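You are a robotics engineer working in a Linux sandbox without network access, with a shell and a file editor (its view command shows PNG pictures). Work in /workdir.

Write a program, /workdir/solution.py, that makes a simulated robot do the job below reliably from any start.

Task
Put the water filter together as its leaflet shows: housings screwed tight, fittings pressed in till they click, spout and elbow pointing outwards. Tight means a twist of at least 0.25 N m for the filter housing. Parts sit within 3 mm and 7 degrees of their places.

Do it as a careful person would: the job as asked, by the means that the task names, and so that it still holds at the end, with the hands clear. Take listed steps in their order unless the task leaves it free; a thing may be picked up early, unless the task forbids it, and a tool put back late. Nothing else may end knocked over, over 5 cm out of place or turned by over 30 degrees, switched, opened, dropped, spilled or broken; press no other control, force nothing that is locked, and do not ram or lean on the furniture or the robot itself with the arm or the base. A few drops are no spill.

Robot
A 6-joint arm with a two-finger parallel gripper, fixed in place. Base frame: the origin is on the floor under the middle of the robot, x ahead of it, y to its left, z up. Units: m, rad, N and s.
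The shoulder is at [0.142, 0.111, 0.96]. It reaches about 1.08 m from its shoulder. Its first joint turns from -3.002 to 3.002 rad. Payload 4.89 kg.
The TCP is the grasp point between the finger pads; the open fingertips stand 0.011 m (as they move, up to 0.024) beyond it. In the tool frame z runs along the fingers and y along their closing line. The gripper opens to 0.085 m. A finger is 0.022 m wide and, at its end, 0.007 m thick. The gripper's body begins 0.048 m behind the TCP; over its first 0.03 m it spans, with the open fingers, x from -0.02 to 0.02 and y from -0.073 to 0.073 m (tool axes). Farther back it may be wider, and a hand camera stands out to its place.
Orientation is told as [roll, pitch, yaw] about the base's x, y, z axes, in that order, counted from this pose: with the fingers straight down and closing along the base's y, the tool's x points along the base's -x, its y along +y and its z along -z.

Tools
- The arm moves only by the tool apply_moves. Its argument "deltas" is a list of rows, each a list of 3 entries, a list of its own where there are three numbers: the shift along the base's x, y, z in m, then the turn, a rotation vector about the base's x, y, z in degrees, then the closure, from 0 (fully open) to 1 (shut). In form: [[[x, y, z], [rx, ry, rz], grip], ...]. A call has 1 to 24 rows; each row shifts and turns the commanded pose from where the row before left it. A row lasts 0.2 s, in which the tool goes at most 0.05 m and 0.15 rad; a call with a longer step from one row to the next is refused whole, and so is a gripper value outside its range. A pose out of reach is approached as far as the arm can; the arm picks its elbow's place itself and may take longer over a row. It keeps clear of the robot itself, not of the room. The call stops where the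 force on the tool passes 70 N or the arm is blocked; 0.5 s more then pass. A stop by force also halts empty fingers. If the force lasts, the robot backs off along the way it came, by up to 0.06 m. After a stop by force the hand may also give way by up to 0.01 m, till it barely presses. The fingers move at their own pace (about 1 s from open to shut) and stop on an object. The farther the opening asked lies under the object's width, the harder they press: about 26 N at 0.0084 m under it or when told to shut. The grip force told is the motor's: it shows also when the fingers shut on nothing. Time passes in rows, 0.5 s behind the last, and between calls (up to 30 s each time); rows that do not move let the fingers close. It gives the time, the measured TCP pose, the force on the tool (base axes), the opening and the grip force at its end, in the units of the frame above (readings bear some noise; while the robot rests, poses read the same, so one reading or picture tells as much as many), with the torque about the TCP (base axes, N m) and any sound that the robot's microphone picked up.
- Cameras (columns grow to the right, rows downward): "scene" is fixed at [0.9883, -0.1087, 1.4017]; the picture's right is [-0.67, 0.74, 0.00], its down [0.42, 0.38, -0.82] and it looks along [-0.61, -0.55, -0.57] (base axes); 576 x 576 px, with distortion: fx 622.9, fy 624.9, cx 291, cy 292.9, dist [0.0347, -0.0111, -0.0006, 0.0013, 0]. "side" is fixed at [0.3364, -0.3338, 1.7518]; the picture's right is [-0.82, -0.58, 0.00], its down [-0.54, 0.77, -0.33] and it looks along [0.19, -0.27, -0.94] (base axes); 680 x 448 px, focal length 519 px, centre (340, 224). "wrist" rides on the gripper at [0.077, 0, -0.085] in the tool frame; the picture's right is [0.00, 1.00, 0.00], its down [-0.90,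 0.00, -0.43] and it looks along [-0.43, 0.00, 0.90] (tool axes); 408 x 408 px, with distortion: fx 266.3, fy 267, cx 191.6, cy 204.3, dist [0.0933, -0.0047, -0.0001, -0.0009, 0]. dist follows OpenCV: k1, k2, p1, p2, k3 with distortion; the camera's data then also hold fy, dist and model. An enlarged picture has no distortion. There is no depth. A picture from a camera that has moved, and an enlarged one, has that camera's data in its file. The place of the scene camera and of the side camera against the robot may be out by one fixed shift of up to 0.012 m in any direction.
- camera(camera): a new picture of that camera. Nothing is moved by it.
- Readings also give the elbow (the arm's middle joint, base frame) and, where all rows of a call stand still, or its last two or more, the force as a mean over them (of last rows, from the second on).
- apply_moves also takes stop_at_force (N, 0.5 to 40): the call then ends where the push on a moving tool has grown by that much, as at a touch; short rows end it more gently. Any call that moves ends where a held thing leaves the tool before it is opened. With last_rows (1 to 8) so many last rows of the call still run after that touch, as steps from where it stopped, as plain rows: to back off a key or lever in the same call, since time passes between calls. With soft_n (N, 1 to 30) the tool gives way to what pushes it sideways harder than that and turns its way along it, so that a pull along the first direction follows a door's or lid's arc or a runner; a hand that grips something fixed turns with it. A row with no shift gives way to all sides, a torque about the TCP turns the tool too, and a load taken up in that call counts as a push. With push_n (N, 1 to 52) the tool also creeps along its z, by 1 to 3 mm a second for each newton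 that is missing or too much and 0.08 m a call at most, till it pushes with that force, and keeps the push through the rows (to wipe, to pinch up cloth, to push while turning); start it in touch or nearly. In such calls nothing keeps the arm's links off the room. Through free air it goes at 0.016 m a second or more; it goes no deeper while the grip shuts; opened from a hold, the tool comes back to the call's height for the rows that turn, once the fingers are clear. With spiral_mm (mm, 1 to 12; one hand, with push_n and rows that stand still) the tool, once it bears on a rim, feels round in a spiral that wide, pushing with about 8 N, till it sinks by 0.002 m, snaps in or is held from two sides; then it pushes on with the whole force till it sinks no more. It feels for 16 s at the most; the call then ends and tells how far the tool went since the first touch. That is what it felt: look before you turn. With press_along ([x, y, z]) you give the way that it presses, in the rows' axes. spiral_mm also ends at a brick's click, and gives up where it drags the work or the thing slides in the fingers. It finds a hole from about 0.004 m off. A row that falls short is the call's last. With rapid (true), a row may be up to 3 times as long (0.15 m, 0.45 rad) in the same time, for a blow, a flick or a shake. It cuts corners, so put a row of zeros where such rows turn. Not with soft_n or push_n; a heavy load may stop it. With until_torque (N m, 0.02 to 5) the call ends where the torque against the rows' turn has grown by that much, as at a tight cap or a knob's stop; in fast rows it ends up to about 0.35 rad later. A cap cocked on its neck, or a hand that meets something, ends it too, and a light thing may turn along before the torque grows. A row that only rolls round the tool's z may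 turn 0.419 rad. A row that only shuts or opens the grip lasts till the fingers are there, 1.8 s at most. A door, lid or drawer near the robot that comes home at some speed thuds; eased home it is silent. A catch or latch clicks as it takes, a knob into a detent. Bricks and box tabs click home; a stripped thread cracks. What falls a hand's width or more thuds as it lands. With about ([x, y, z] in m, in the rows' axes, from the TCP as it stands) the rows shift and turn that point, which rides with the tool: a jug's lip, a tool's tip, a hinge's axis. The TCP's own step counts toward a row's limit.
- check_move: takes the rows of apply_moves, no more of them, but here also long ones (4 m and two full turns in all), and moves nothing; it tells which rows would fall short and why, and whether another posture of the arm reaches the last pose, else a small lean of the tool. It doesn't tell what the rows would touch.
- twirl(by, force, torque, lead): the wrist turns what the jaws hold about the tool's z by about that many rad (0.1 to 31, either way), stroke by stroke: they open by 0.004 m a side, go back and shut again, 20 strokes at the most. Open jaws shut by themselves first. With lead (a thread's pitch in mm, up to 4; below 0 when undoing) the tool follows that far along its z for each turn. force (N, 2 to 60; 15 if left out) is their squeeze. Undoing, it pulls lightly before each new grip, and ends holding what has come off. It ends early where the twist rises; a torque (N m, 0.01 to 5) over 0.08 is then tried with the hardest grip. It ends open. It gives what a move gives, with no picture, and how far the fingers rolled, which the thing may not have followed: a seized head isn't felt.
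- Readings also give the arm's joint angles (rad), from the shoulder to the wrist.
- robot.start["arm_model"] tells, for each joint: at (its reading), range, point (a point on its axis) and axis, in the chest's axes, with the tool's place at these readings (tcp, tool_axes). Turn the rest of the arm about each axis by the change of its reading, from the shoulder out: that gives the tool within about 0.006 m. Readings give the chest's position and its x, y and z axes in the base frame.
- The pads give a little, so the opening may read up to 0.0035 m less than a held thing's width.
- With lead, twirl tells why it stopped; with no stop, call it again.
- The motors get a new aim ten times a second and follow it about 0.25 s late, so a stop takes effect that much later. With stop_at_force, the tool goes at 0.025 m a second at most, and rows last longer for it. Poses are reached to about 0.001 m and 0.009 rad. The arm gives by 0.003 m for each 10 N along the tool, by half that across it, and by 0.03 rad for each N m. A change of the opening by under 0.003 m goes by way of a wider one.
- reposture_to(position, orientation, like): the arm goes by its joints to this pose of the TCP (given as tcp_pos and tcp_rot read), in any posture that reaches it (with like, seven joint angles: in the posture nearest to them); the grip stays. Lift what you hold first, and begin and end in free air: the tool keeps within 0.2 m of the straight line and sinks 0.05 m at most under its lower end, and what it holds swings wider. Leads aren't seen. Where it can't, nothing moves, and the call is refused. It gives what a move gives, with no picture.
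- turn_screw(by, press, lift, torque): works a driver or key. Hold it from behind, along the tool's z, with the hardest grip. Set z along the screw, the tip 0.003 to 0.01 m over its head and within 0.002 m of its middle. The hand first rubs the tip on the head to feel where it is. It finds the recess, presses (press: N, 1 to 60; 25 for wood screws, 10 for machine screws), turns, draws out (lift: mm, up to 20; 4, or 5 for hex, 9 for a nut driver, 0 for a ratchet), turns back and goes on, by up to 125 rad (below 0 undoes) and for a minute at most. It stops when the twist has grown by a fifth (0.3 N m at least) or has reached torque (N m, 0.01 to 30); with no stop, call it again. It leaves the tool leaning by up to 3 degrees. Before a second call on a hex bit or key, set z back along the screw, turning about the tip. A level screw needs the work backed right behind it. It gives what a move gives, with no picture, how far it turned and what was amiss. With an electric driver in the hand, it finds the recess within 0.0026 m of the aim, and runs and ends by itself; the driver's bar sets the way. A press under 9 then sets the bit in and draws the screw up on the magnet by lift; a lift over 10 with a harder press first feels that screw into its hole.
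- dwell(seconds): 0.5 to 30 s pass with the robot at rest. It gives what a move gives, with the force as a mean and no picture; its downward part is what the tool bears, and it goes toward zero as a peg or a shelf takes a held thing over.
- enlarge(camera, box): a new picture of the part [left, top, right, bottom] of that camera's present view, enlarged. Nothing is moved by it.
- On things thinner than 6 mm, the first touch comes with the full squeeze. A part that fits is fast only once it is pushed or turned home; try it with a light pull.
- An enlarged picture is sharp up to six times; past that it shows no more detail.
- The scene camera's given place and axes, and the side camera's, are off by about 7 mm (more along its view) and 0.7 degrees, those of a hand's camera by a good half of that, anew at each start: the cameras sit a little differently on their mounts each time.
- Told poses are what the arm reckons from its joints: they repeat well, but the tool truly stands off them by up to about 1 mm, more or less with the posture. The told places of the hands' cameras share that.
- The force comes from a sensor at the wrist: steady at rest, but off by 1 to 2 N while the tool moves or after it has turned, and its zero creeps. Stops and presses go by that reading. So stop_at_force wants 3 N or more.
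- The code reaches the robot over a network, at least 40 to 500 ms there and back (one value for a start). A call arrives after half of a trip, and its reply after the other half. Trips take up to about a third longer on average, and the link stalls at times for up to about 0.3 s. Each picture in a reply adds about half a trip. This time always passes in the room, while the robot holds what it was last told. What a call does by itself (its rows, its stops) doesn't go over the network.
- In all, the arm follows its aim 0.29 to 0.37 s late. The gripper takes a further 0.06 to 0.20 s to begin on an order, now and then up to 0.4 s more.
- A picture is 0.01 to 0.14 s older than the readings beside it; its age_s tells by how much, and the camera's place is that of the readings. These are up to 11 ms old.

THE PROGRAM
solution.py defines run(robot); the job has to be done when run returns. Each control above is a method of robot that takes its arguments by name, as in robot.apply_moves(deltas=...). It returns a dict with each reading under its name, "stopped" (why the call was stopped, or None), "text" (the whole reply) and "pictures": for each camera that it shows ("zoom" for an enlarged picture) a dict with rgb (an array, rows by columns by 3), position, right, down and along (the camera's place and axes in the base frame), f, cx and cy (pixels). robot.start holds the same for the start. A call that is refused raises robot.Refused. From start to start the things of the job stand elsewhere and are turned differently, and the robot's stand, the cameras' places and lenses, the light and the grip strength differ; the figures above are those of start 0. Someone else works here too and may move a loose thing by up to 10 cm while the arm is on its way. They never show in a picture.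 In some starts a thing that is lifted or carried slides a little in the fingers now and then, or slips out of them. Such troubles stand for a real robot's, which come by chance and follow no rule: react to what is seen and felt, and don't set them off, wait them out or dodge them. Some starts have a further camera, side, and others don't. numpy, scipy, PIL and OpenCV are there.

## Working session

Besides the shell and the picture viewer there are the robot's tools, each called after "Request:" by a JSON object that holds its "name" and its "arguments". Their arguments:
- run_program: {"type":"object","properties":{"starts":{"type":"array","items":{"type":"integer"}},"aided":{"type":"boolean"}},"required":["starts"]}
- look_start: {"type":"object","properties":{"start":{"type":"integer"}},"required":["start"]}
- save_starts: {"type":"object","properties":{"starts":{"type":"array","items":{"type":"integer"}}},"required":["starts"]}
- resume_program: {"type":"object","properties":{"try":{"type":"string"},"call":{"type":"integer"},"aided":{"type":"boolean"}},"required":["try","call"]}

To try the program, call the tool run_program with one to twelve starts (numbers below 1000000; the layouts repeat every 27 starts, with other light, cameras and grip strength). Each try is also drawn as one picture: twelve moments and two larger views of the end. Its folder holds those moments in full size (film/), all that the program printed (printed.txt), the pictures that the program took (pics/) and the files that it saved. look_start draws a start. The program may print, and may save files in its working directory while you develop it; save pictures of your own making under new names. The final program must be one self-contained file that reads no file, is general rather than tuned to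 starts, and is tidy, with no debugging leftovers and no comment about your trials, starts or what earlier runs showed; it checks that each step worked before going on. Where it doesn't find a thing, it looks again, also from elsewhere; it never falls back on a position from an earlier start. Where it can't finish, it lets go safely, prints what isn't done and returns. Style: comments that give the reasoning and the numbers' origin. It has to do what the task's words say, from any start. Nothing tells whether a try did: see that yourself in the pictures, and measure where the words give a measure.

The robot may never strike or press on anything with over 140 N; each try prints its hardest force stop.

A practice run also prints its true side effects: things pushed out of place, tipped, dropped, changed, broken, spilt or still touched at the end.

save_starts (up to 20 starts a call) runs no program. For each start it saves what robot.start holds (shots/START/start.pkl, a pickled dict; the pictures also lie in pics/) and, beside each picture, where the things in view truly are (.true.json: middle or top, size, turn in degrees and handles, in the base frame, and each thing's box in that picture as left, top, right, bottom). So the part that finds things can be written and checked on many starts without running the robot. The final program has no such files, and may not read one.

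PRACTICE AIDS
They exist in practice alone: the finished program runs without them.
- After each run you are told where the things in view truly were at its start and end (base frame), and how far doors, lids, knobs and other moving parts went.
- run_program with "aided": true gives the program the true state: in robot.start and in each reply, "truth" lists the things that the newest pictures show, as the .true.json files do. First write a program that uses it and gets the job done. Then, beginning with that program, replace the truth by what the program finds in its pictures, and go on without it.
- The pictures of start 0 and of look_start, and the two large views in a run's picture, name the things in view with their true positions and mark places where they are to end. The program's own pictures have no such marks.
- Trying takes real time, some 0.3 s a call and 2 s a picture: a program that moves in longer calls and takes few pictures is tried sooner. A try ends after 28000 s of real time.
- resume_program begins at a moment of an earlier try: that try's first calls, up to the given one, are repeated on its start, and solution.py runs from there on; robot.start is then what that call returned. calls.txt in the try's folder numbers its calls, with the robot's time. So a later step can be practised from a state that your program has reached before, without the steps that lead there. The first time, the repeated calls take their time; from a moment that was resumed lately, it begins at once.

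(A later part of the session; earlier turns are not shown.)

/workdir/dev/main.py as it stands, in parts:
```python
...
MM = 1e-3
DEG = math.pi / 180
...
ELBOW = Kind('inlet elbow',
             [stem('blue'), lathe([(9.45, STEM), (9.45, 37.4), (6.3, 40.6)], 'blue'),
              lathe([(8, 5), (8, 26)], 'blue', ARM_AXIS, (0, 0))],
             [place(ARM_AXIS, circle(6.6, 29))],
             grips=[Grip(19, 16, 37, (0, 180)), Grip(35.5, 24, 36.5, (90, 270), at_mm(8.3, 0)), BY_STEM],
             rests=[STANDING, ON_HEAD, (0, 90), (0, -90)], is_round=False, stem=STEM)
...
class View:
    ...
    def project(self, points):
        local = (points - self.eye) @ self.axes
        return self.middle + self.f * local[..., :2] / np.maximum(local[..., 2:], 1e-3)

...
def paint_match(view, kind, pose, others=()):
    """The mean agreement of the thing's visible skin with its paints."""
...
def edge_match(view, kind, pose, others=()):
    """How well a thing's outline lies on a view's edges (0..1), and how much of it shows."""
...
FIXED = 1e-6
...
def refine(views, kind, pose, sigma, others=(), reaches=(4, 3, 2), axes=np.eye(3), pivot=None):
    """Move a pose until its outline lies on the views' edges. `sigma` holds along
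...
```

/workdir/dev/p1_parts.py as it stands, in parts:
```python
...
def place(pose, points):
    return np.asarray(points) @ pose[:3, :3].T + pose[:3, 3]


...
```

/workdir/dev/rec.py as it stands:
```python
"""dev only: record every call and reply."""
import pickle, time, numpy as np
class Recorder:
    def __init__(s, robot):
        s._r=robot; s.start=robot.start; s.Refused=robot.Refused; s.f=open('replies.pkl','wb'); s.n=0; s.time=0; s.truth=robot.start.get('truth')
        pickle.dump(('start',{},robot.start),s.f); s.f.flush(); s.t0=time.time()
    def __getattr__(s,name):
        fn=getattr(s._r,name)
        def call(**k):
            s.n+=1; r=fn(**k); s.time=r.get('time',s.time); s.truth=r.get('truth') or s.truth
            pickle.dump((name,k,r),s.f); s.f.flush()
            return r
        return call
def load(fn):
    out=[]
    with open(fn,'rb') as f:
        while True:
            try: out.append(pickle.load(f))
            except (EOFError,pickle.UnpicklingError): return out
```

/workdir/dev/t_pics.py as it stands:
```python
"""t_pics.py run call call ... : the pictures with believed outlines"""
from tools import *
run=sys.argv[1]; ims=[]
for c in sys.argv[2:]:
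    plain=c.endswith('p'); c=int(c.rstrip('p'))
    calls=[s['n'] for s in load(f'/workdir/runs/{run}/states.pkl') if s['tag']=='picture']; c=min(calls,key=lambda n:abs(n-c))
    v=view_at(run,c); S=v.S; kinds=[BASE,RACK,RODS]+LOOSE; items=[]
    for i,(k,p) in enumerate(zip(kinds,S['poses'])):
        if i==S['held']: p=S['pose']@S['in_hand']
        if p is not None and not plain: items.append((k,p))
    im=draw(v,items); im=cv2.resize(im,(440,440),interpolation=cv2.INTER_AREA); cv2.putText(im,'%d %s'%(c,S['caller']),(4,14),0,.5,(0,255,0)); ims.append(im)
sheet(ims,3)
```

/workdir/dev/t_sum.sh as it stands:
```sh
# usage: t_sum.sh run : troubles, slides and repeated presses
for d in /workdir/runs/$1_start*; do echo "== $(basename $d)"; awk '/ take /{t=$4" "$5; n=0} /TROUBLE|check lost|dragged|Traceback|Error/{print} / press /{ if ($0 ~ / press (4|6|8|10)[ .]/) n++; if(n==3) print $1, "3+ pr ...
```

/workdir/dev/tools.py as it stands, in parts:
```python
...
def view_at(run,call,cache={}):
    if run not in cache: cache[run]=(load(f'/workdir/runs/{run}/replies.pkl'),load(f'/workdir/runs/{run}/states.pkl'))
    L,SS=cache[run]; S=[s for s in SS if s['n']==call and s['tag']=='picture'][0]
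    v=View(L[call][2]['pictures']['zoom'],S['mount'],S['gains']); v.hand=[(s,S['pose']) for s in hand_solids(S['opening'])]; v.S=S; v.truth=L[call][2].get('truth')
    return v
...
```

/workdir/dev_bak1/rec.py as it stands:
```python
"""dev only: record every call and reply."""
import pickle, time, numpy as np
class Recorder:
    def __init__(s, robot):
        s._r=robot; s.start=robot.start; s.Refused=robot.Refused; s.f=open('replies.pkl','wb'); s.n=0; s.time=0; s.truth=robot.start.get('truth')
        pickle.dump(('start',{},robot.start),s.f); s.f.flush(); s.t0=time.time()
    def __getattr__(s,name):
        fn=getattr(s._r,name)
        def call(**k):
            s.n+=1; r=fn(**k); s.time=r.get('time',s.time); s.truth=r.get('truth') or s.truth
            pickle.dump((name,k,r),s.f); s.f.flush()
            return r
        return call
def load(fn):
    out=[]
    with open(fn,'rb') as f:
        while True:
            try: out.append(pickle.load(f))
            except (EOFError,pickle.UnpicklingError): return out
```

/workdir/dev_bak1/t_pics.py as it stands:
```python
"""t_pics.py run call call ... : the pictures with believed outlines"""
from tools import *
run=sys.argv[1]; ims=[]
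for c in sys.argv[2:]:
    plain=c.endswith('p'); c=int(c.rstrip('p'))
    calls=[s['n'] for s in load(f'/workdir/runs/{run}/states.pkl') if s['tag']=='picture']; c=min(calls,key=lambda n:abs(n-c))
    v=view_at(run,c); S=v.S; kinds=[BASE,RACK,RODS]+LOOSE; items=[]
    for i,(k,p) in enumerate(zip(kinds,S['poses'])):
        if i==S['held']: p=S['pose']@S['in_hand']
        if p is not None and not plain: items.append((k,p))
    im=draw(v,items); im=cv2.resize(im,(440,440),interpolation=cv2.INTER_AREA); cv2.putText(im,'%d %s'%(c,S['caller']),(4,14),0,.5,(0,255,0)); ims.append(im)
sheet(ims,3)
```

```bash
cd /workdir/dev; export OMP_NUM_THREADS=1; sh t_sum.sh 027; awk '$1>=545 && $1<=575' ../runs/027_start32/log.txt | cut -c1-150; python t_pics.py 027_start32 $(grep -m1 "TROUBLE" ../runs/027_start32/log.txt | awk '{print $1-6,$1-4,$1-1,$1}') $(grep "TROUBLE" ../runs/027_start32/log.txt | awk 'NR>1&&NR<4{print $1}')
```

```text
== 027_start14
140 3+ presses spout cost
 575 1348 watch best 0.88 slid [0.1 1.5 -4.4] [0.3 -0.1 2.8] open 35.5 err[0.5 0.5 -1.7] tilt 0/1
== 027_start27
 188 338 TROUBLE in bring stopped in row 9: the held thing left the tool; the commanded pose is now the measured one
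 282 515 TROUBLE in advance the bung is not where it was
 487 1079 TROUBLE in bring stopped in row 13: the held thing left the tool; the commanded pose is now the measured one
 576 1248 watch best 0.53 slid [-1.2 3.8 -1.1] [2.5 0.8 -0.1] open 12.0 
 598 1298 watch best 0.75 slid [-1.8 -0.1 -4.6] [-0.1 2.0 -0.0] open 12.0 
 643 1395 watch best 0.86 slid [-0.3 1.2 -3.7] [0.0 -0.1 1.7] open 35.6 err[1.2 0.3 -2.2] tilt 0/0
== 027_start30
137 3+ presses bung cost
 427 1001 check lost ['flush stopper']
 427 1001 TROUBLE in take a flush stopper seems to have moved
 585 1342 watch best 0.82 slid [1.1 1.3 -4.6] [0.5 -0.7 3.3] open 36.1 err[1.0 1.0 -1.4] tilt 1/1
== 027_start32
 305 591 watch best 0.72 slid [3.2 3.0 -2.4] [0.1 -0.4 -0.2] open 21.6 err[1.1 1.2 -1.1] tilt 1/1
411 3+ presses housing cost
 546 1259 TROUBLE in take it does not show under the hand
 564 1297 TROUBLE in take it does not show under the hand
 582 1336 TROUBLE in take it does not show under the hand
 600 1375 TROUBLE in take it does not show under the hand
== 027_start35
 499 1051 watch best 0.90 slid [-0.1 -1.0 -3.3] [2.6 -0.8 -0.2] open 35.6 err[0.0 -0.6 -1.5] tilt 3/1
== 027_start36
 160 314 check lost ['valve']
 160 314 TROUBLE in take a valve seems to have moved
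 516 1254 dragged inlet elbow [13.0 -7.5 0.0] [12.9 -7.2 0.0]
 527 1283 dragged inlet elbow [13.0 -7.5 0.0] [12.2 -7.1 0.0]
 538 1313 dragged inlet elbow [15.0 0.0 0.0] [14.6 1.1 0.0]
 543 1324 TROUBLE in advance the inlet elbow is not where it was
 578 1391 dragged inlet elbow [15.0 0.0 0.0] [14.8 0.7 0.0]
 583 1402 TROUBLE in advance the inlet elbow is not where it was
== 027_start37
 149 262 TROUBLE in take the fingers are empty
 576 1230 watch best 0.75 slid [-1.2 -0.0 -3.8] [-0.1 -0.8 2.9] open 35.7 err[-0.6 -1.1 -1.0] tilt 1/1
== 027_start38
 476 1077 watch best 0.82 slid [0.3 0.2 -13.8] [-0.1 -0.3 -0.5] open 12.0 
 519 1172 TROUBLE in bring stopped in row 13: the held thing left the tool; the commanded pose is now the measured one
 560 1253 watch best 0.76 slid [-1.2 0.8 -5.2] [-0.9 -1.5 1.1] open 35.6 err[-0.8 -0.1 -0.6] tilt 1/2
 546 1259 TROUBLE in take it does not show under the hand
 555 1270   base best 0.82 [0.0 0.0] 0.0 err[-0.3 0.8 -0.0] tilt 0/0
 560 1285 study inlet elbow True best 0.79 moved[-0.0 -0.1 -0.0]err[0.8 1.4 0.4] tilt 90/90
 560 1285 take inlet elbow cost 3.5 27,0,-105,4 lean 15,15 play 0.006 -> ('rack', '[250.2 138.5 9.4]')
 564 1297 TROUBLE in take it does not show under the hand
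 573 1308   base best 0.82 [0.0 0.0] 0.0 err[-0.3 0.8 -0.0] tilt 0/0
```

View /workdir/m.png

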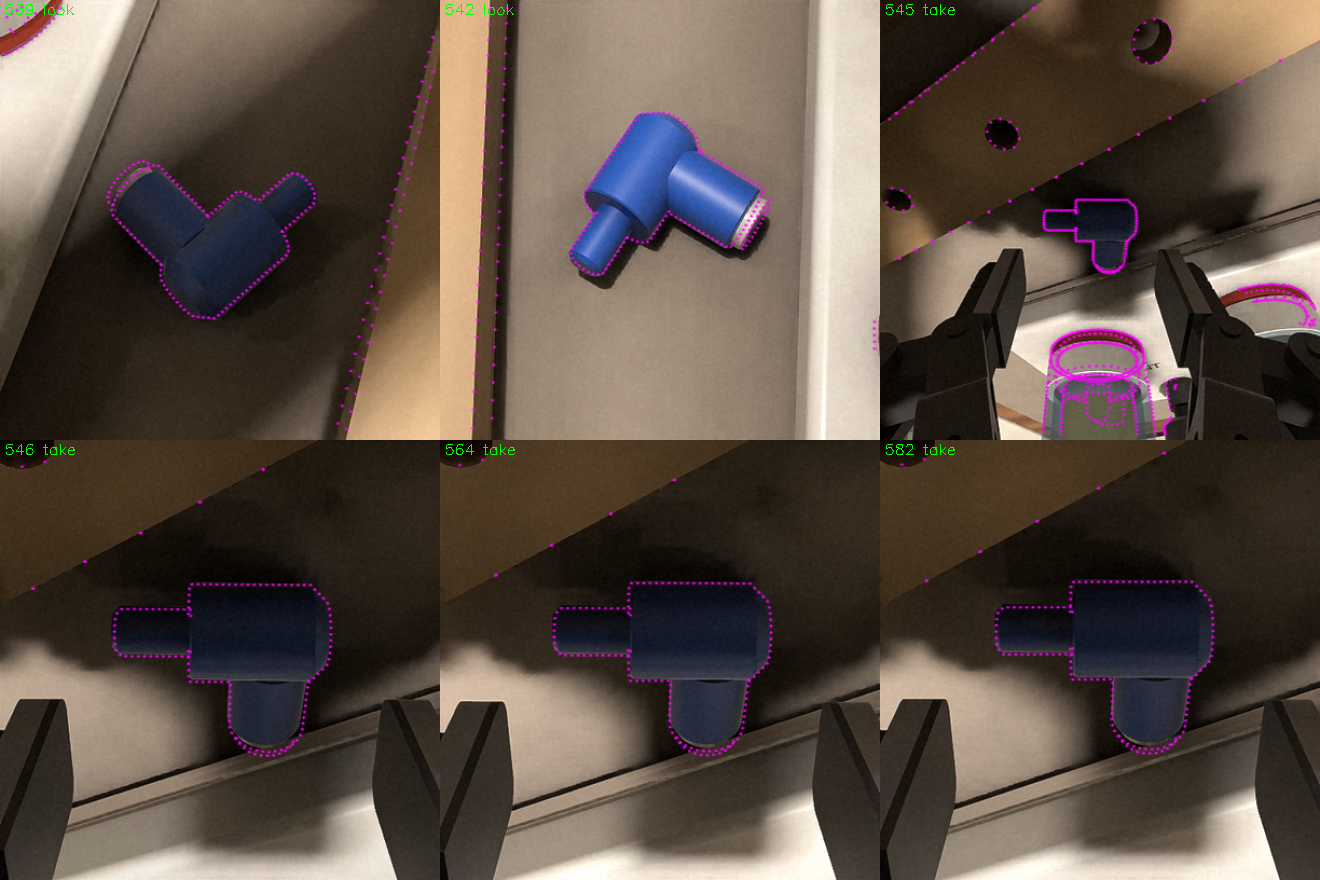

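```bash
cd /workdir/dev; export OMP_NUM_THREADS=1; cat > x.py <<'E'
from tools import *
run='027_start32'
for c in (539,545,546):
    v=view_at(run,c); p=v.S['poses'][14]; q=refine([v],ELBOW,p,(2*MM,2*MM,FIXED,FIXED,FIXED,2*DEG),(),(10,6,3,2))
    u=v.project(place(p,ELBOW.centre)).astype(int)
    print(c,edge_match(v,ELBOW,q),paint_match(v,ELBOW,q),v.grain,v.rgb[u[1],u[0]],(q-p)[:3,3])
E
python x.py; awk '$1>=538 && $1<=600' ../runs/027_start36/log.txt | cut -c1-150;  awk '$1>=130 && $1<=175' ../runs/027_start37/log.txt | cut -c1-150; python t_pics.py 027_start36 531 541 543 573 581 583
```

```text
539 (np.float64(0.7405691233437901), np.float64(1.0)) 0.23417367 0.043791920873862585 [50 51 57] [-2.42031526e-04 -2.18868690e-04 -3.60277586e-10]
545 (np.float64(0.7199513412205212), np.float64(1.0)) 0.21263617 0.056306453234574 [21 27 38] [-7.44157160e-04  2.23799669e-04 -5.80036796e-10]
546 (np.float64(0.6450626625365977), np.float64(1.0)) 0.12941177 0.05498312153734726 [32 35 51] [-6.81507502e-04  9.62763565e-05  1.64025316e-09]
 538 1313   dragged inlet elbow [15.0 0.0 0.0] [14.6 1.1 0.0]
 543 1324 study inlet elbow False best 0.81 [510.4 -180.9 749.4]
 543 1324 TROUBLE in advance the inlet elbow is not where it was
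 557 1344 study inlet elbow True best 0.54 moved[0.0 -0.2 0.0]err[0.8 -0.6 0.5] tilt 90/90
 557 1344 search; lost: []
 567 1359   base best 0.75 [0.0 0.0] 0.0 err[0.8 -0.2 -0.0] tilt 0/0
 572 1372 study inlet elbow True best 0.71 moved[-0.3 -0.1 -0.0]err[0.4 -0.7 0.4] tilt 90/90
 578 1391   dragged inlet elbow [15.0 0.0 0.0] [14.8 0.7 0.0]
 583 1402 study inlet elbow False best 0.75 [509.2 -182.0 749.4]
 583 1402 TROUBLE in advance the inlet elbow is not where it was
 597 1423 study inlet elbow True best 0.59 moved[0.1 -0.4 0.0]err[0.6 -0.8 0.4] tilt 90/90
 597 1423 search; lost: []
 130  219   sight [0.6 0.3]
 132  224   press 6 left [-0.0 0.5 -0.2] F [0.0 -0.1 0.8] []
 138  236 study seal True best 0.86 moved[0.2 -0.0 -0.0]err[-0.8 -1.0 -0.2] tilt 0/0
 142  245 study inlet elbow True best 0.76 moved[0.4 0.3 -0.0]err[-0.5 -1.0 -0.6] tilt 90/94
 142  245 take inlet elbow cost 0.5 1,270,90,0 lean 0,0 play 0.006 -> ('rack', '[258.3 350.3 9.4]')
 149  262 TROUBLE in take the fingers are empty
 164  290 study inlet elbow True best 0.61 moved[0.0 0.4 0.0]err[-1.3 -0.1 0.5] tilt 90/90
 164  290 search; lost: []
 168  298   base best 0.72 [-0.1 0.1] -0.1 err[-1.0 -0.3 -0.0] tilt 0/0
 172  308 study seal True best 0.84 moved[-0.3 -0.0 0.0]err[-0.0 -1.0 -0.2] tilt 0/0
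 172  308 take seal cost 1.6 0,0,0,0 lean 0,0 play 0.006 -> ('filter base', '[88.0 27.0 28.0]')
```

View /workdir/m.png

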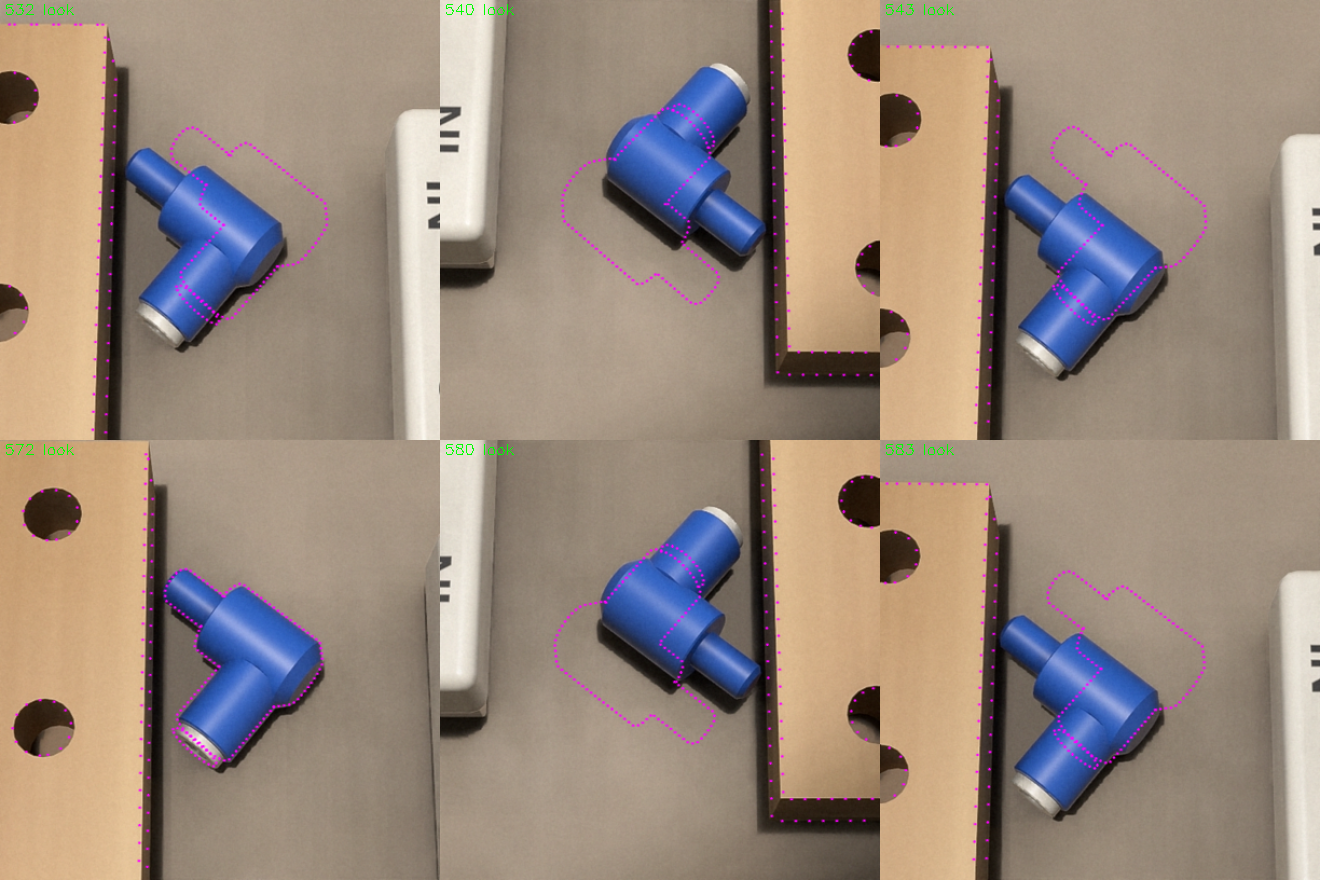

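```bash
cd /workdir/dev; ls; wc -l p*.py main.py; cat build.sh; cat ed.py; cat devrun.py
```

```text
__pycache__
build.sh
cal0.npy
cal010.pkl
devrun.py
ed.py
fitshape.py
foot.pkl
lg.sh
lib0.py
m1.py
m2.py
m3.py
m4.py
m5.py
main.py
meas.py
p1_parts.py
p2_vision.py
p3_arm.py
p4_a_bench.py
p4_b_plan.py
p4_c_hand.py
p5_job.py
rec.py
scene0.pkl
scene1.pkl
scene10.pkl
scene11.pkl
scene14.pkl
scene15.pkl
scene2.pkl
scene3.pkl
scene5.pkl
scene6.pkl
scene8.pkl
scene9.pkl
spout.pkl
t_cal.py
t_calls.py
t_cand.py
t_foot.py
t_map.py
t_pics.py
t_plan.py
t_pr.py
t_probe.py
t_probe2.py
t_probe3.py
t_probe4.py
t_replay.py
t_search.py
t_seeds.py
t_show.py
t_sp.py
t_spout.py
t_study.py
t_sum.sh
t_top.py
t_track.py
t_watch.py
t_why.py
tools.py
x.py
   313 p1_parts.py
   508 p2_vision.py
   398 p3_arm.py
   461 p4_a_bench.py
   348 p4_b_plan.py
   275 p4_c_hand.py
   197 p5_job.py
  2500 main.py
  5000 total
cd /workdir/dev; cat p1_parts.py p2_vision.py p3_arm.py p4_*.py p5_*.py > main.py 2>/dev/null; true
def sub(fn,a,b,n=1):
    s=open(fn).read(); assert s.count(a)==n,(fn,s.count(a),a[:70]); open(fn,'w').write(s.replace(a,b))
def between(fn,a,z,b):
    s=open(fn).read(); assert s.count(a)==1,(fn,s.count(a),a[:70]); i=s.index(a); j=s.index(z,i+len(a)) if z else len(s); open(fn,'w').write(s[:i]+b+s[j:])
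"""dev only: runs main with logging against the truth, and state snapshots."""
import sys,time,pickle,os,traceback; sys.path.insert(0,'/workdir/dev')
import main; from main import *
from rec import Recorder
NAMES={'spout':'swan neck spout','valve':'valve spindle','seal':'housing seal','bung':'cartridge bung','housing':'filter housing'}
class Ctx: job=None; truth=None; r=None; log=None; t0=0
def say(*a):
    Ctx.log.write('%4d %4.0f '%(Ctx.r.n,Ctx.r.time)+' '.join(str(x) for x in a)+'\n'); Ctx.log.flush()
def f(v,k=1e3): return '['+' '.join('%.1f'%(x*k) for x in np.ravel(v))+']'
def vs(kind,pose):
    T=[t for t in (Ctx.r.truth or []) if t['name']==NAMES.get(kind.name,kind.name)]
    if not T or pose is None: return ''
    c=place(pose,kind.centre); t=min(T,key=lambda t:norm(c-t['centre']))
    return 'err'+f(c-t['centre'])+' tilt %.0f/%.0f'%(tilt(pose)/DEG,t['tilt'])
def state():
    j=Ctx.job; b=j.bench; h=j.handler; al=[b.base,b.rack,b.rods]+b.things
    return dict(n=Ctx.r.n,poses=[t.pose for t in al],mounted=[t.mounted for t in al],held=al.index(b.held) if b.held else None,in_hand=h.in_hand,first_fit=h.first_fit,
        middle=h.move.hold.middle if h.move else None,mount=j.arm.mount,gains=j.arm.gains,pose=j.arm.pose,closure=j.arm.closure,opening=j.arm.opening)
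def snap(tag,**k):
    with open('states.pkl','ab') as o: pickle.dump(dict(state(),tag=tag,**k),o)
def wrap_(cls,name,after=None,before=None):
    fn=getattr(cls,name)
    def w(s,*a,**k):
        b=before(s,*a,**k) if before else None
        try: r=fn(s,*a,**k)
        except Trouble as e:
            if not hasattr(e,'seen'): e.seen=1; say('TROUBLE in',name,e); snap('trouble')
            raise
        if after: after(s,r,b,*a,**k)
        return r
    setattr(cls,name,w)
scores=[]
def install():
    m0=main.match; e0=main.edge_match
    def match_(*a,**k):
        r=m0(*a,**k); scores.append(r); return r
    def edge_(*a,**k):
        r=e0(*a,**k)
        if sys._getframe(1).f_code.co_name!='match': scores.append(r)
        return r
    main.match=match_; main.edge_match=edge_
    best=lambda:'best %.2f'%max([s for s,_ in scores],default=0)
    clear=lambda *a,**k:scores.clear()
    wrap_(Arm,'picture',lambda s,r,b,*a,**k:snap('picture',caller=sys._getframe(2).f_code.co_name))
    wrap_(Bench,'explore',lambda s,r,b:[say('mount',f(s.arm.mount[:3,3]))]+[say('INIT',t.kind.name,'LOST' if t.pose is None else f(t.centre)+vs(t.kind,t.pose)) for t in [s.base]+s.things])
    wrap_(Bench,'search',lambda s,r,b,*a,**k:say('search; lost:',[t.kind.name for t in s.lost()]))
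    wrap_(Bench,'check',lambda s,r,b,*a:r and say('check lost',[t.kind.name for t in r]))
    wrap_(Bench,'study',lambda s,r,b,t:say('study',t.kind.name,r is not None,best(),'moved'+f(place(r,t.kind.centre)-b)+vs(t.kind,r) if r is not None else f(b)),lambda s,t:(clear(),t.centre)[1])
    wrap_(Bench,'follow_base',lambda s,r,b:say('  base',best(),f((s.base.pose-b)[:2,3]),'%.1f'%(turn_between(b,s.base.pose)[2]/DEG),vs(BASE,s.base.pose)),lambda s:(clear(),s.base.pose)[1])
    def pre_take(s,t,m):
        say('take',t.kind.name,'cost %.1f'%m.cost,'%d,%d,%d,%.0f'%(*m.hold.family[:3],m.hold.family[3]*1e3),'lean %.0f,%.0f'%tuple(tilt(e.pose@m.hold.tool@DOWN)/DEG for e in (m.source,m.target)),'play',m.source.play,'->',m.seat and (m.seat.fixture.kind.name,f(m.seat.offset[:3,3]))); clear()
    wrap_(Handler,'take',lambda s,r,b,t,m:say('  hover',f((t.pose-m.source.pose)[:2,3]),'open %.1f/%.1f'%(s.arm.reply['opening']*1e3,m.hold.grip.width*1e3),'settle',f(place(s.arm.pose@s.in_hand,t.kind.centre)-t.centre),f(turn_between(t.pose,s.arm.pose@s.in_hand),1/DEG),'score %.2f'%scores[-1][0],vs(t.kind,s.arm.pose@s.in_hand)),pre_take)
    wrap_(Handler,'watch',lambda s,r,b:say('  watch',best(),'slid',f(place(s.arm.pose@s.in_hand,s.kind.centre)-place(s.arm.pose@b,s.kind.centre)),f(turn_between(s.arm.pose@b,s.arm.pose@s.in_hand),1/DEG),'open %.1f'%(s.arm.reply['opening']*1e3),vs(s.kind,s.arm.pose@s.in_hand)),lambda s:(clear(),s.in_hand)[1])
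    wrap_(Handler,'sight',lambda s,r,b,*a:say('  sight',f(r[:2])))
    wrap_(Handler,'press',lambda s,r,b,home,force:say('  press',force,'left',f((s.arm.pose-home)[:3,3]),'F',f(s.arm.reply['ft_force'],1),repr(s.arm.heard.split()[-3:])))
    wrap_(Handler,'screw')
    wrap_(Arm,'take',lambda s,r,b,reply:'strokes' in reply and say('  twirl',reply.get('fingers rolled'),reply['strokes'],r,'z %.1f'%(reply['tcp_pos'][2]*1e3-b*1e3),reply.get('heard','')),lambda s,reply:s.pose[2,3])
    for n in ('bring','set_in','line_up','let_go','give_back'): wrap_(Handler,n)
    t0=main.refine
    wrap_(Job,'inspect',lambda s,r,b,t,seat:say('  inspect ok',best(),vs(t.kind,t.pose)),clear)
    wrap_(Job,'advance'); wrap_(Handler,'drag',lambda s,r,b,t,tool,shift:say('  dragged',t.kind.name,f(shift),f(t.centre-b)),lambda s,t,*a:t.centre)
    wrap_(Job,'mount',lambda s,r,b,k,seat:(say('MOUNT',k.name,r,'real %.0f'%(time.time()-Ctx.t0)),snap('mounted')),lambda s,k,seat:snap('begin'))
    i0=Job.__init__
    def init(s,robot): i0(s,robot); Ctx.job=s
    Job.__init__=init
def begin(robot):
    Ctx.r=Recorder(robot); Ctx.log=open('log.txt','w'); Ctx.t0=time.time(); install(); return Ctx.r
def full(robot,limit=None):
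    r=begin(robot)
    if limit:
        s0=main.steps; main.steps=lambda b:list(s0(b))[limit if isinstance(limit,slice) else slice(limit)]
    try: main.run(r)
    except Exception: say(traceback.format_exc()); print(traceback.format_exc()[-600:])
    print('sim %.0f real %.0f'%(r.time,time.time()-Ctx.t0))
def resumed(robot,run,call,limit=None):
    from rec import load
    S=[s for s in load(f'/workdir/runs/{run}/states.pkl') if s['n']==call][-1]
    first=load(f'/workdir/runs/{run}/replies.pkl')[0][2]
    r=begin(robot); now=r.start; r.start=first
    j=Job(r); j.arm.reply=now; b=j.bench
    for t,p,m in zip([b.base,b.rack,b.rods]+b.things,S['poses'],S['mounted']): t.pose,t.mounted=p,m
    j.arm.mount,j.arm.gains,j.arm.pose,j.arm.closure=S['mount'],S['gains'],S['pose'],S['closure']
    r.n=call; j.arm.linkage.lamp=place(b.rack.pose,LAMP_AT)
    try:
        for k,seat in list(steps(b))[sum(S['mounted']):limit]:
            if not j.mount(k,seat): break
        j.persist(j.stand_clear)
    except Exception: say(traceback.format_exc()); print(traceback.format_exc()[-600:])
```

```bash
cd /workdir/dev; cat p1_parts.py
```

```text
"""Assemble the water filter in the order of its leaflet.

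The hand camera finds every part by fitting the part's outline to edges in the
pictures, after calibrating itself on the filter base. Each part is then taken
with a grasp that is checked for reach and clearance, looked at in the fingers,
and set into its seat by feel. Parts that lie on their side or are in the way
are first stood up somewhere else; a part that gets lost is searched for again.

Poses are 4 x 4 matrices in metres. The parts' shapes are given in millimetres,
as measured from calibrated close-ups; a part's origin is the middle of its foot
and its z axis points up when it is mounted.
"""
import itertools
import math
from collections import Counter, namedtuple
from functools import cached_property, lru_cache

import cv2
import numpy as np
from numpy.linalg import inv, norm
from scipy.optimize import linprog
from scipy.spatial import ConvexHull
from scipy.spatial.transform import Rotation

MM = 1e-3
DEG = math.pi / 180
UP = np.array([0.0, 0.0, 1.0])
TABLE = 0.74  # height of the bench top


class Trouble(Exception):
    """A step did not go as planned; the message says what was seen or felt."""


# --------------------------------------------------------------------------
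# Geometry
# --------------------------------------------------------------------------

def frame(position=(0, 0, 0), yaw=0.0, pitch=0.0):
    """The pose at a position, pitched about y and then turned about z."""
    cy, sy, cp, sp = math.cos(yaw), math.sin(yaw), math.cos(pitch), math.sin(pitch)
    return np.array([[cy * cp, -sy, cy * sp, position[0]],
                     [sy * cp, cy, sy * sp, position[1]],
                     [-sp, 0, cp, position[2]],
                     [0, 0, 0, 1.0]])


def twist(shift=(0, 0, 0), turn=(0, 0, 0), about=(0, 0, 0)):
    """The motion that turns by a rotation vector about a point, then shifts."""
    motion = np.eye(4)
    motion[:3, :3] = Rotation.from_rotvec(turn).as_matrix()
    motion[:3, 3] = np.add(shift, about) - motion[:3, :3] @ about
    return motion


def shifted(pose, shift):
    moved = pose.copy()
    moved[:3, 3] += shift
    return moved


def place(pose, points):
    return np.asarray(points) @ pose[:3, :3].T + pose[:3, 3]


def turn_between(first, second):
    return Rotation.from_matrix(second[:3, :3] @ first[:3, :3].T).as_rotvec()


def swung(pose, pivot, point, shift):
    """The pose turned about a pivot so that a point moves by a small shift, as far as it can."""
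    lever = place(pose, point) - place(pose, pivot)
    return twist(turn=np.cross(lever, shift) / (lever @ lever), about=place(pose, pivot)) @ pose


def heading(vector):
    return math.atan2(vector[1], vector[0])


def tilt(pose):
    return math.acos(np.clip(pose[2, 2], -1, 1))


def stands(pose):
    """Whether a thing is the right way up; in a loose hole it may lean by 10 degrees or so."""
    return tilt(pose) < 17 * DEG


def unit(vectors):
    return vectors / np.maximum(norm(vectors, axis=-1, keepdims=True), 1e-12)


def circle(radius, z, x=0.0, y=0.0, count=32):
    """Points on a level circle that is given in millimetres."""
    angle = np.arange(count) * 2 * math.pi / count
    return MM * np.column_stack([x + radius * np.cos(angle), y + radius * np.sin(angle),
                                 np.full(count, float(z))])


def lattice(xs, ys, zs):
    return MM * np.array(list(itertools.product(xs, ys, zs)), float)


# --------------------------------------------------------------------------
# Shapes
# --------------------------------------------------------------------------

class Solid:
    """A convex piece of a thing. `skin` holds points that show its paint."""

    def __init__(self, points, paint=None, skin=(), axis=None, bore=0.0):
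        self.points, self.paint, self.axis, self.bore = points, paint, axis, bore
        self.skin = np.reshape(skin, (-1, 3))
        self.planes = np.unique(ConvexHull(points).equations.round(6), axis=0)
        self.centre = points.mean(axis=0)
        self.radius = norm(points - self.centre, axis=1).max()


def lathe(profile, paint, at=np.eye(4), ends=(0.7, 0.7), bore=0.0):
    """A turned solid from (radius, z) pairs. Its end faces show the paint at
    the fractions `ends` of their radius, or not at all where that is 0."""
    skin = [circle((r0 + r1) / 2, z0 + (z1 - z0) * part, count=8)
            for (r0, z0), (r1, z1) in zip(profile, profile[1:]) if z1 - z0 > 4
            for part in (0.3, 0.7)]
    skin += [circle(r * part, z, count=8)
             for (r, z), part in zip((profile[0], profile[-1]), ends) if part]
    points = np.vstack([circle(r, z) for r, z in profile])
    return Solid(place(at, points), paint, place(at, np.reshape(skin, (-1, 3))),
                 at[:3, 2], bore * MM)


def pipe(corners, radius, paint):
    """A bent tube through (x, z) corners, as a chain of straight pieces."""
    pieces = []
    for (x0, z0), (x1, z1) in zip(corners, corners[1:]):
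        at = frame((x0 * MM, 0, z0 * MM), pitch=math.atan2(x1 - x0, z1 - z0))
        length = math.hypot(x1 - x0, z1 - z0)
        pieces.append(lathe([(radius, 0), (radius, length)], paint, at, (0, 0)))
    return pieces


class Grip:
    """A stretch low..high of an axis of a part, where the pads can squeeze it.

    The axis is the z of the frame `axes`, and the fingers close along its y, turned
    by one of the `azimuths`. A grip off the line of the part's stem `bears` only a
    light push (N). The pads have to cover at least `cover` of the stretch."""

    def __init__(self, width, low, high, azimuths=(0,), axes=np.eye(4), bears=math.inf, cover=3.2):
        self.width, self.low, self.high, self.cover = width * MM, low * MM, high * MM, cover * MM
        self.azimuths, self.axes, self.bears = azimuths, axes, bears


class Kind:
    """What one sort of thing looks like, how it can rest and how it is held.

    `marks` are loops that show as edges besides the outline, `dabs` are further
    (paint, points) pairs, `rests` are (pitch, roll) angles in degrees, `stem` is
    the length of the part's plug, and `clarity` is under 1 where glass or polish
    hides some of the outline."""

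    def __init__(self, name, solids, marks=(), dabs=(), grips=(), rests=((0, 0),),
                 is_round=True, stem=0.0, clarity=1.0):
        self.name, self.solids, self.marks, self.grips = name, solids, marks, grips
        self.is_round, self.stem, self.clarity = is_round, stem * MM, clarity
        self.dabs = [(s.paint, s.skin) for s in solids if s.paint and len(s.skin)] + list(dabs)
        self.points = np.vstack([s.points for s in solids])
        self.centre = (self.points.min(axis=0) + self.points.max(axis=0)) / 2
        self.radius = norm(self.points - self.centre, axis=1).max()
        self.height = self.points[:, 2].max()
        self.attitudes, self.rests = rests, [self.resting(*angles) for angles in rests]
        self.lying = [rest for rest in self.rests if abs(rest[2, 2]) < 0.7]

    def resting(self, pitch, roll):
        """The pose so turned, touching z = 0, with its middle over the origin."""
        pose = frame(pitch=pitch * DEG) @ twist(turn=(roll * DEG, 0, 0))
        middle = place(pose, self.centre)
        return shifted(pose, (-middle[0], -middle[1], -place(pose, self.points)[:, 2].min()))

    @cached_property
    def balls(self):
        """Points all over the thing, as balls of no radius, for clearance checks."""
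        points = np.vstack([points for solid in self.solids
                            for points in (solid.points[::3], solid.skin, solid.points[-1:])] + list(self.marks))
        return np.column_stack([points, np.zeros(len(points))])


class Thing:
    """One part and where it is believed to be; `pose` is None while it is lost."""

    def __init__(self, kind, pose=None):
        self.kind, self.pose = kind, pose
        self.was_at, self.missed, self.mounted = None, 0, False

    @property
    def centre(self):
        return place(self.pose, self.kind.centre)

    @property
    def heights(self):
        """The z of its lowest and its highest point."""
        z = place(self.pose, self.kind.points)[:, 2]
        return z.min(), z.max()


PLATE_TOP, NECK_TOP, SPIGOT_TOP, PORT_TOP = 28.0, 47.8, 62.0, 43.2
RACK_TOP, BLOCK_TOP, CARTRIDGE_TOP = 21.0, 30.0, 98.0
NECKS = {'yellow': (-88, 27), 'black': (0, 27), 'green': (88, 27)}
PORTS = {'blue': (-110, -40), 'black': (-55, -40), 'red': (0, -40),
         'orange': (55, -40), 'steel': (110, -40)}
WIDE_HOLES, NARROW_HOLES = (-156, -104, -52), (0, 52, 104, 156)  # x along the rack
HOUSING_FOOT, THREAD, PITCH = 35.0, 6.0, 3.0  # a tight housing's height, and its thread
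STEM, BUNG_STEM = 14.2, 9.0  # all fittings plug in with the same stem
STANDING, ON_SIDE, ON_HEAD = (0, 0), (90, 0), (180, 0)
LIGHT = 4.0  # N; the touch with which a part is laid down
BY_STEM = Grip(9.2, 1.5, 13, (0, 90, 180, 270), bears=LIGHT)


def at_mm(x, y, z=0.0, yaw=0.0):
    return frame((x * MM, y * MM, z * MM), yaw)


def stem(paint):
    return lathe([(3.7, 0), (4.6, 1), (4.6, STEM)], paint, ends=(0, 0))


def plank(half_x, half_y, top):
    return Solid(lattice((-half_x, half_x), (-half_y, half_y), (0, top)), 'wood',
                 lattice((-0.8 * half_x, half_x / 6, 0.8 * half_x), (-0.7 * half_y, 0.7 * half_y), (top,)))


def top_edge(half_x, half_y, top):
    return lattice((-half_x, half_x), (-half_y, half_y), (top,))[[0, 1, 3, 2]]


def make_base():
    solids = [Solid(lattice((-135, 135), (-68, 68), (0, PLATE_TOP - 0.5)), 'white',
                    lattice((-125, -44, 44, 125), (0, 55), (PLATE_TOP,)))]
    marks, dabs = [], []
    for paint, (x, y) in NECKS.items():
        solids.append(lathe([(23.2, PLATE_TOP), (23.2, 46), (21.5, NECK_TOP - 0.3)],
                            None, at_mm(x, y)))
        solids.append(lathe([(6, NECK_TOP), (6, 60), (4, SPIGOT_TOP)], None, at_mm(x, y)))
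        marks.append(circle(18.25, NECK_TOP - 0.3, x, y))
        dabs.append((paint, circle(13, NECK_TOP, x, y, 8)))
    for paint, (x, y) in PORTS.items():
        solids.append(lathe([(10.25, PLATE_TOP), (10.25, PORT_TOP)], paint, at_mm(x, y), (0, 0.8)))
    return Kind('filter base', solids, marks, dabs)


def make_cartridge(name, paint):
    body = lathe([(19, 0), (19, CARTRIDGE_TOP)], paint)
    marks = [circle(19, 9), circle(19, 89), circle(6.5, CARTRIDGE_TOP)]
    return Kind(name, [body], marks, grips=[Grip(38, 68, 96), Grip(38, 35, 63), Grip(38, 4, 32)],
                rests=[STANDING, ON_SIDE])


BASE = make_base()
RACK = Kind('rack', [plank(175, 22, RACK_TOP)],
            [top_edge(175, 22, RACK_TOP)] + [circle(6.5, RACK_TOP, x) for x in WIDE_HOLES]
            + [circle(5.2, RACK_TOP, x) for x in NARROW_HOLES])
BLOCK = Kind('spout block', [plank(37.5, 30, BLOCK_TOP)], [top_edge(37.5, 30, BLOCK_TOP)],
             is_round=False)
# The next job's board of upright rods stands close beside the mat.
RODS = Kind('board of rods',
            [plank(55, 84, 22)] + [lathe([(6, 22), (6, top)], paint, at_mm(x, y), (0, 0))
                                   for x in (-30, 30) for y, top, paint in
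                                   ((-60, 134, 'green'), (0, 134, 'green'), (60, 174, None))],
            [top_edge(55, 84, 22)], is_round=False)
CARTRIDGES = {'yellow': make_cartridge('sediment cartridge', 'yellow'),
              'black': make_cartridge('carbon cartridge', 'black'),
              'green': make_cartridge('mineral cartridge', 'green')}
SEAL = Kind('seal', [lathe([(27.3, 0), (27.3, 5.5)], 'red', ends=(0.93, 0.93), bore=23.4)],
            [circle(23.4, 5.5)], grips=[Grip(54.5, 0, 5.8)])
BUNG = Kind('bung', [lathe([(5.1, 0), (6, 1), (6, BUNG_STEM)], 'sky'),
                     lathe([(10, BUNG_STEM), (11, 10), (11, 18), (10, 19)], 'sky', ends=(0.8, 0.7))],
            grips=[Grip(21.8, 10, 18), Grip(12, 1.5, 8.5, bears=LIGHT)],
            rests=[STANDING, (62, 0), ON_SIDE, ON_HEAD], stem=BUNG_STEM)
HOUSING = Kind('housing', [lathe([(27.5, 0), (27.5, 12.5)], None),
                           lathe([(27.8, 12.5), (27.8, 121.3)], 'glass', ends=(0, 0)),
                           lathe([(28.6, 121.3), (28.6, 133.8), (25.5, 137)], 'steel', ends=(0, 0.7))],
               [circle(27.5, 12.5), circle(28.6, 121.3)],
               grips=[Grip(56.3, 116, 134), Grip(55.6, 64, 92), Grip(55.6, 26, 54)],
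               rests=[STANDING, ON_SIDE], clarity=0.85)
METER = Kind('pressure meter',
             [stem(None), lathe([(8, STEM), (8, 20.5)], None),
              lathe([(12, 20.5), (16.5, 24.7), (16.5, 38), (14.7, 39)], 'black', ends=(0, 0))],
             [circle(14.7, 39)], [('white', circle(8, 39.1, count=8))],
             [Grip(33, 24.7, 38), BY_STEM], [STANDING, ON_SIDE, (62, 0), ON_HEAD], stem=STEM)
STOPPER = Kind('flush stopper',
               [stem('red'), lathe([(8, STEM), (9.3, 16.3), (9.3, 30.5), (8, 32)], 'red')],
               grips=[Grip(18.4, 16.3, 30.5), BY_STEM], rests=[STANDING, ON_SIDE, ON_HEAD], stem=STEM)
VALVE = Kind('valve',
             [stem('orange'), lathe([(11.8, STEM), (13.8, 16), (13.8, 31.7), (11.7, 34)], 'orange')],
             grips=[Grip(27, 16, 31.7), BY_STEM], rests=[STANDING, ON_SIDE, ON_HEAD], stem=STEM)
# The elbow's arm and the spout's bow point along their +x.
ARM_AXIS = frame((0, 0, 30.3 * MM), pitch=90 * DEG)
ELBOW = Kind('inlet elbow',
             [stem('blue'), lathe([(9.45, STEM), (9.45, 37.4), (6.3, 40.6)], 'blue'),
              lathe([(8, 5), (8, 26)], 'blue', ARM_AXIS, (0, 0))],
             [place(ARM_AXIS, circle(6.6, 29))],
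             grips=[Grip(19, 16, 37, (0, 180)), Grip(35.5, 24, 36.5, (90, 270), at_mm(8.3, 0)), BY_STEM],
             rests=[STANDING, ON_HEAD, (0, 90), (0, -90)], is_round=False, stem=STEM)
BOW = [(0, 49.8), (0, 156.5), (9.5, 172), (23, 180.5), (51, 180.5), (65, 174), (71.5, 160.5), (70.5, 139)]
BOW_AXIS = frame((0, 0, 180.5 * MM), pitch=90 * DEG)
SPOUT_FOOT = Kind('foot', [stem(None), lathe([(10, STEM), (10, 46.8), (7, 49.8)], 'steel', ends=(0, 0))],
                  [circle(10, 46.8)], clarity=0.85)
SPOUT_BOW = Kind('bow', pipe(BOW[1:], 6, 'steel'), clarity=0.85)
SPOUT = Kind('spout', SPOUT_FOOT.solids + pipe(BOW, 6, 'steel'), SPOUT_FOOT.marks,
             grips=[Grip(12, 134, 158, (0, 180)), Grip(12, 22, 46, (0, 180), BOW_AXIS, bears=6),
                    Grip(12, 76, 104, (60, 90, 120, 240, 270, 300)),
                    Grip(12, 26, 48, (20, 40, 140, 160, 200, 220, 320, 340), BOW_AXIS, bears=6)],
             rests=[STANDING, (0, 91.7), (0, -91.7)], is_round=False, stem=STEM, clarity=0.85)
```

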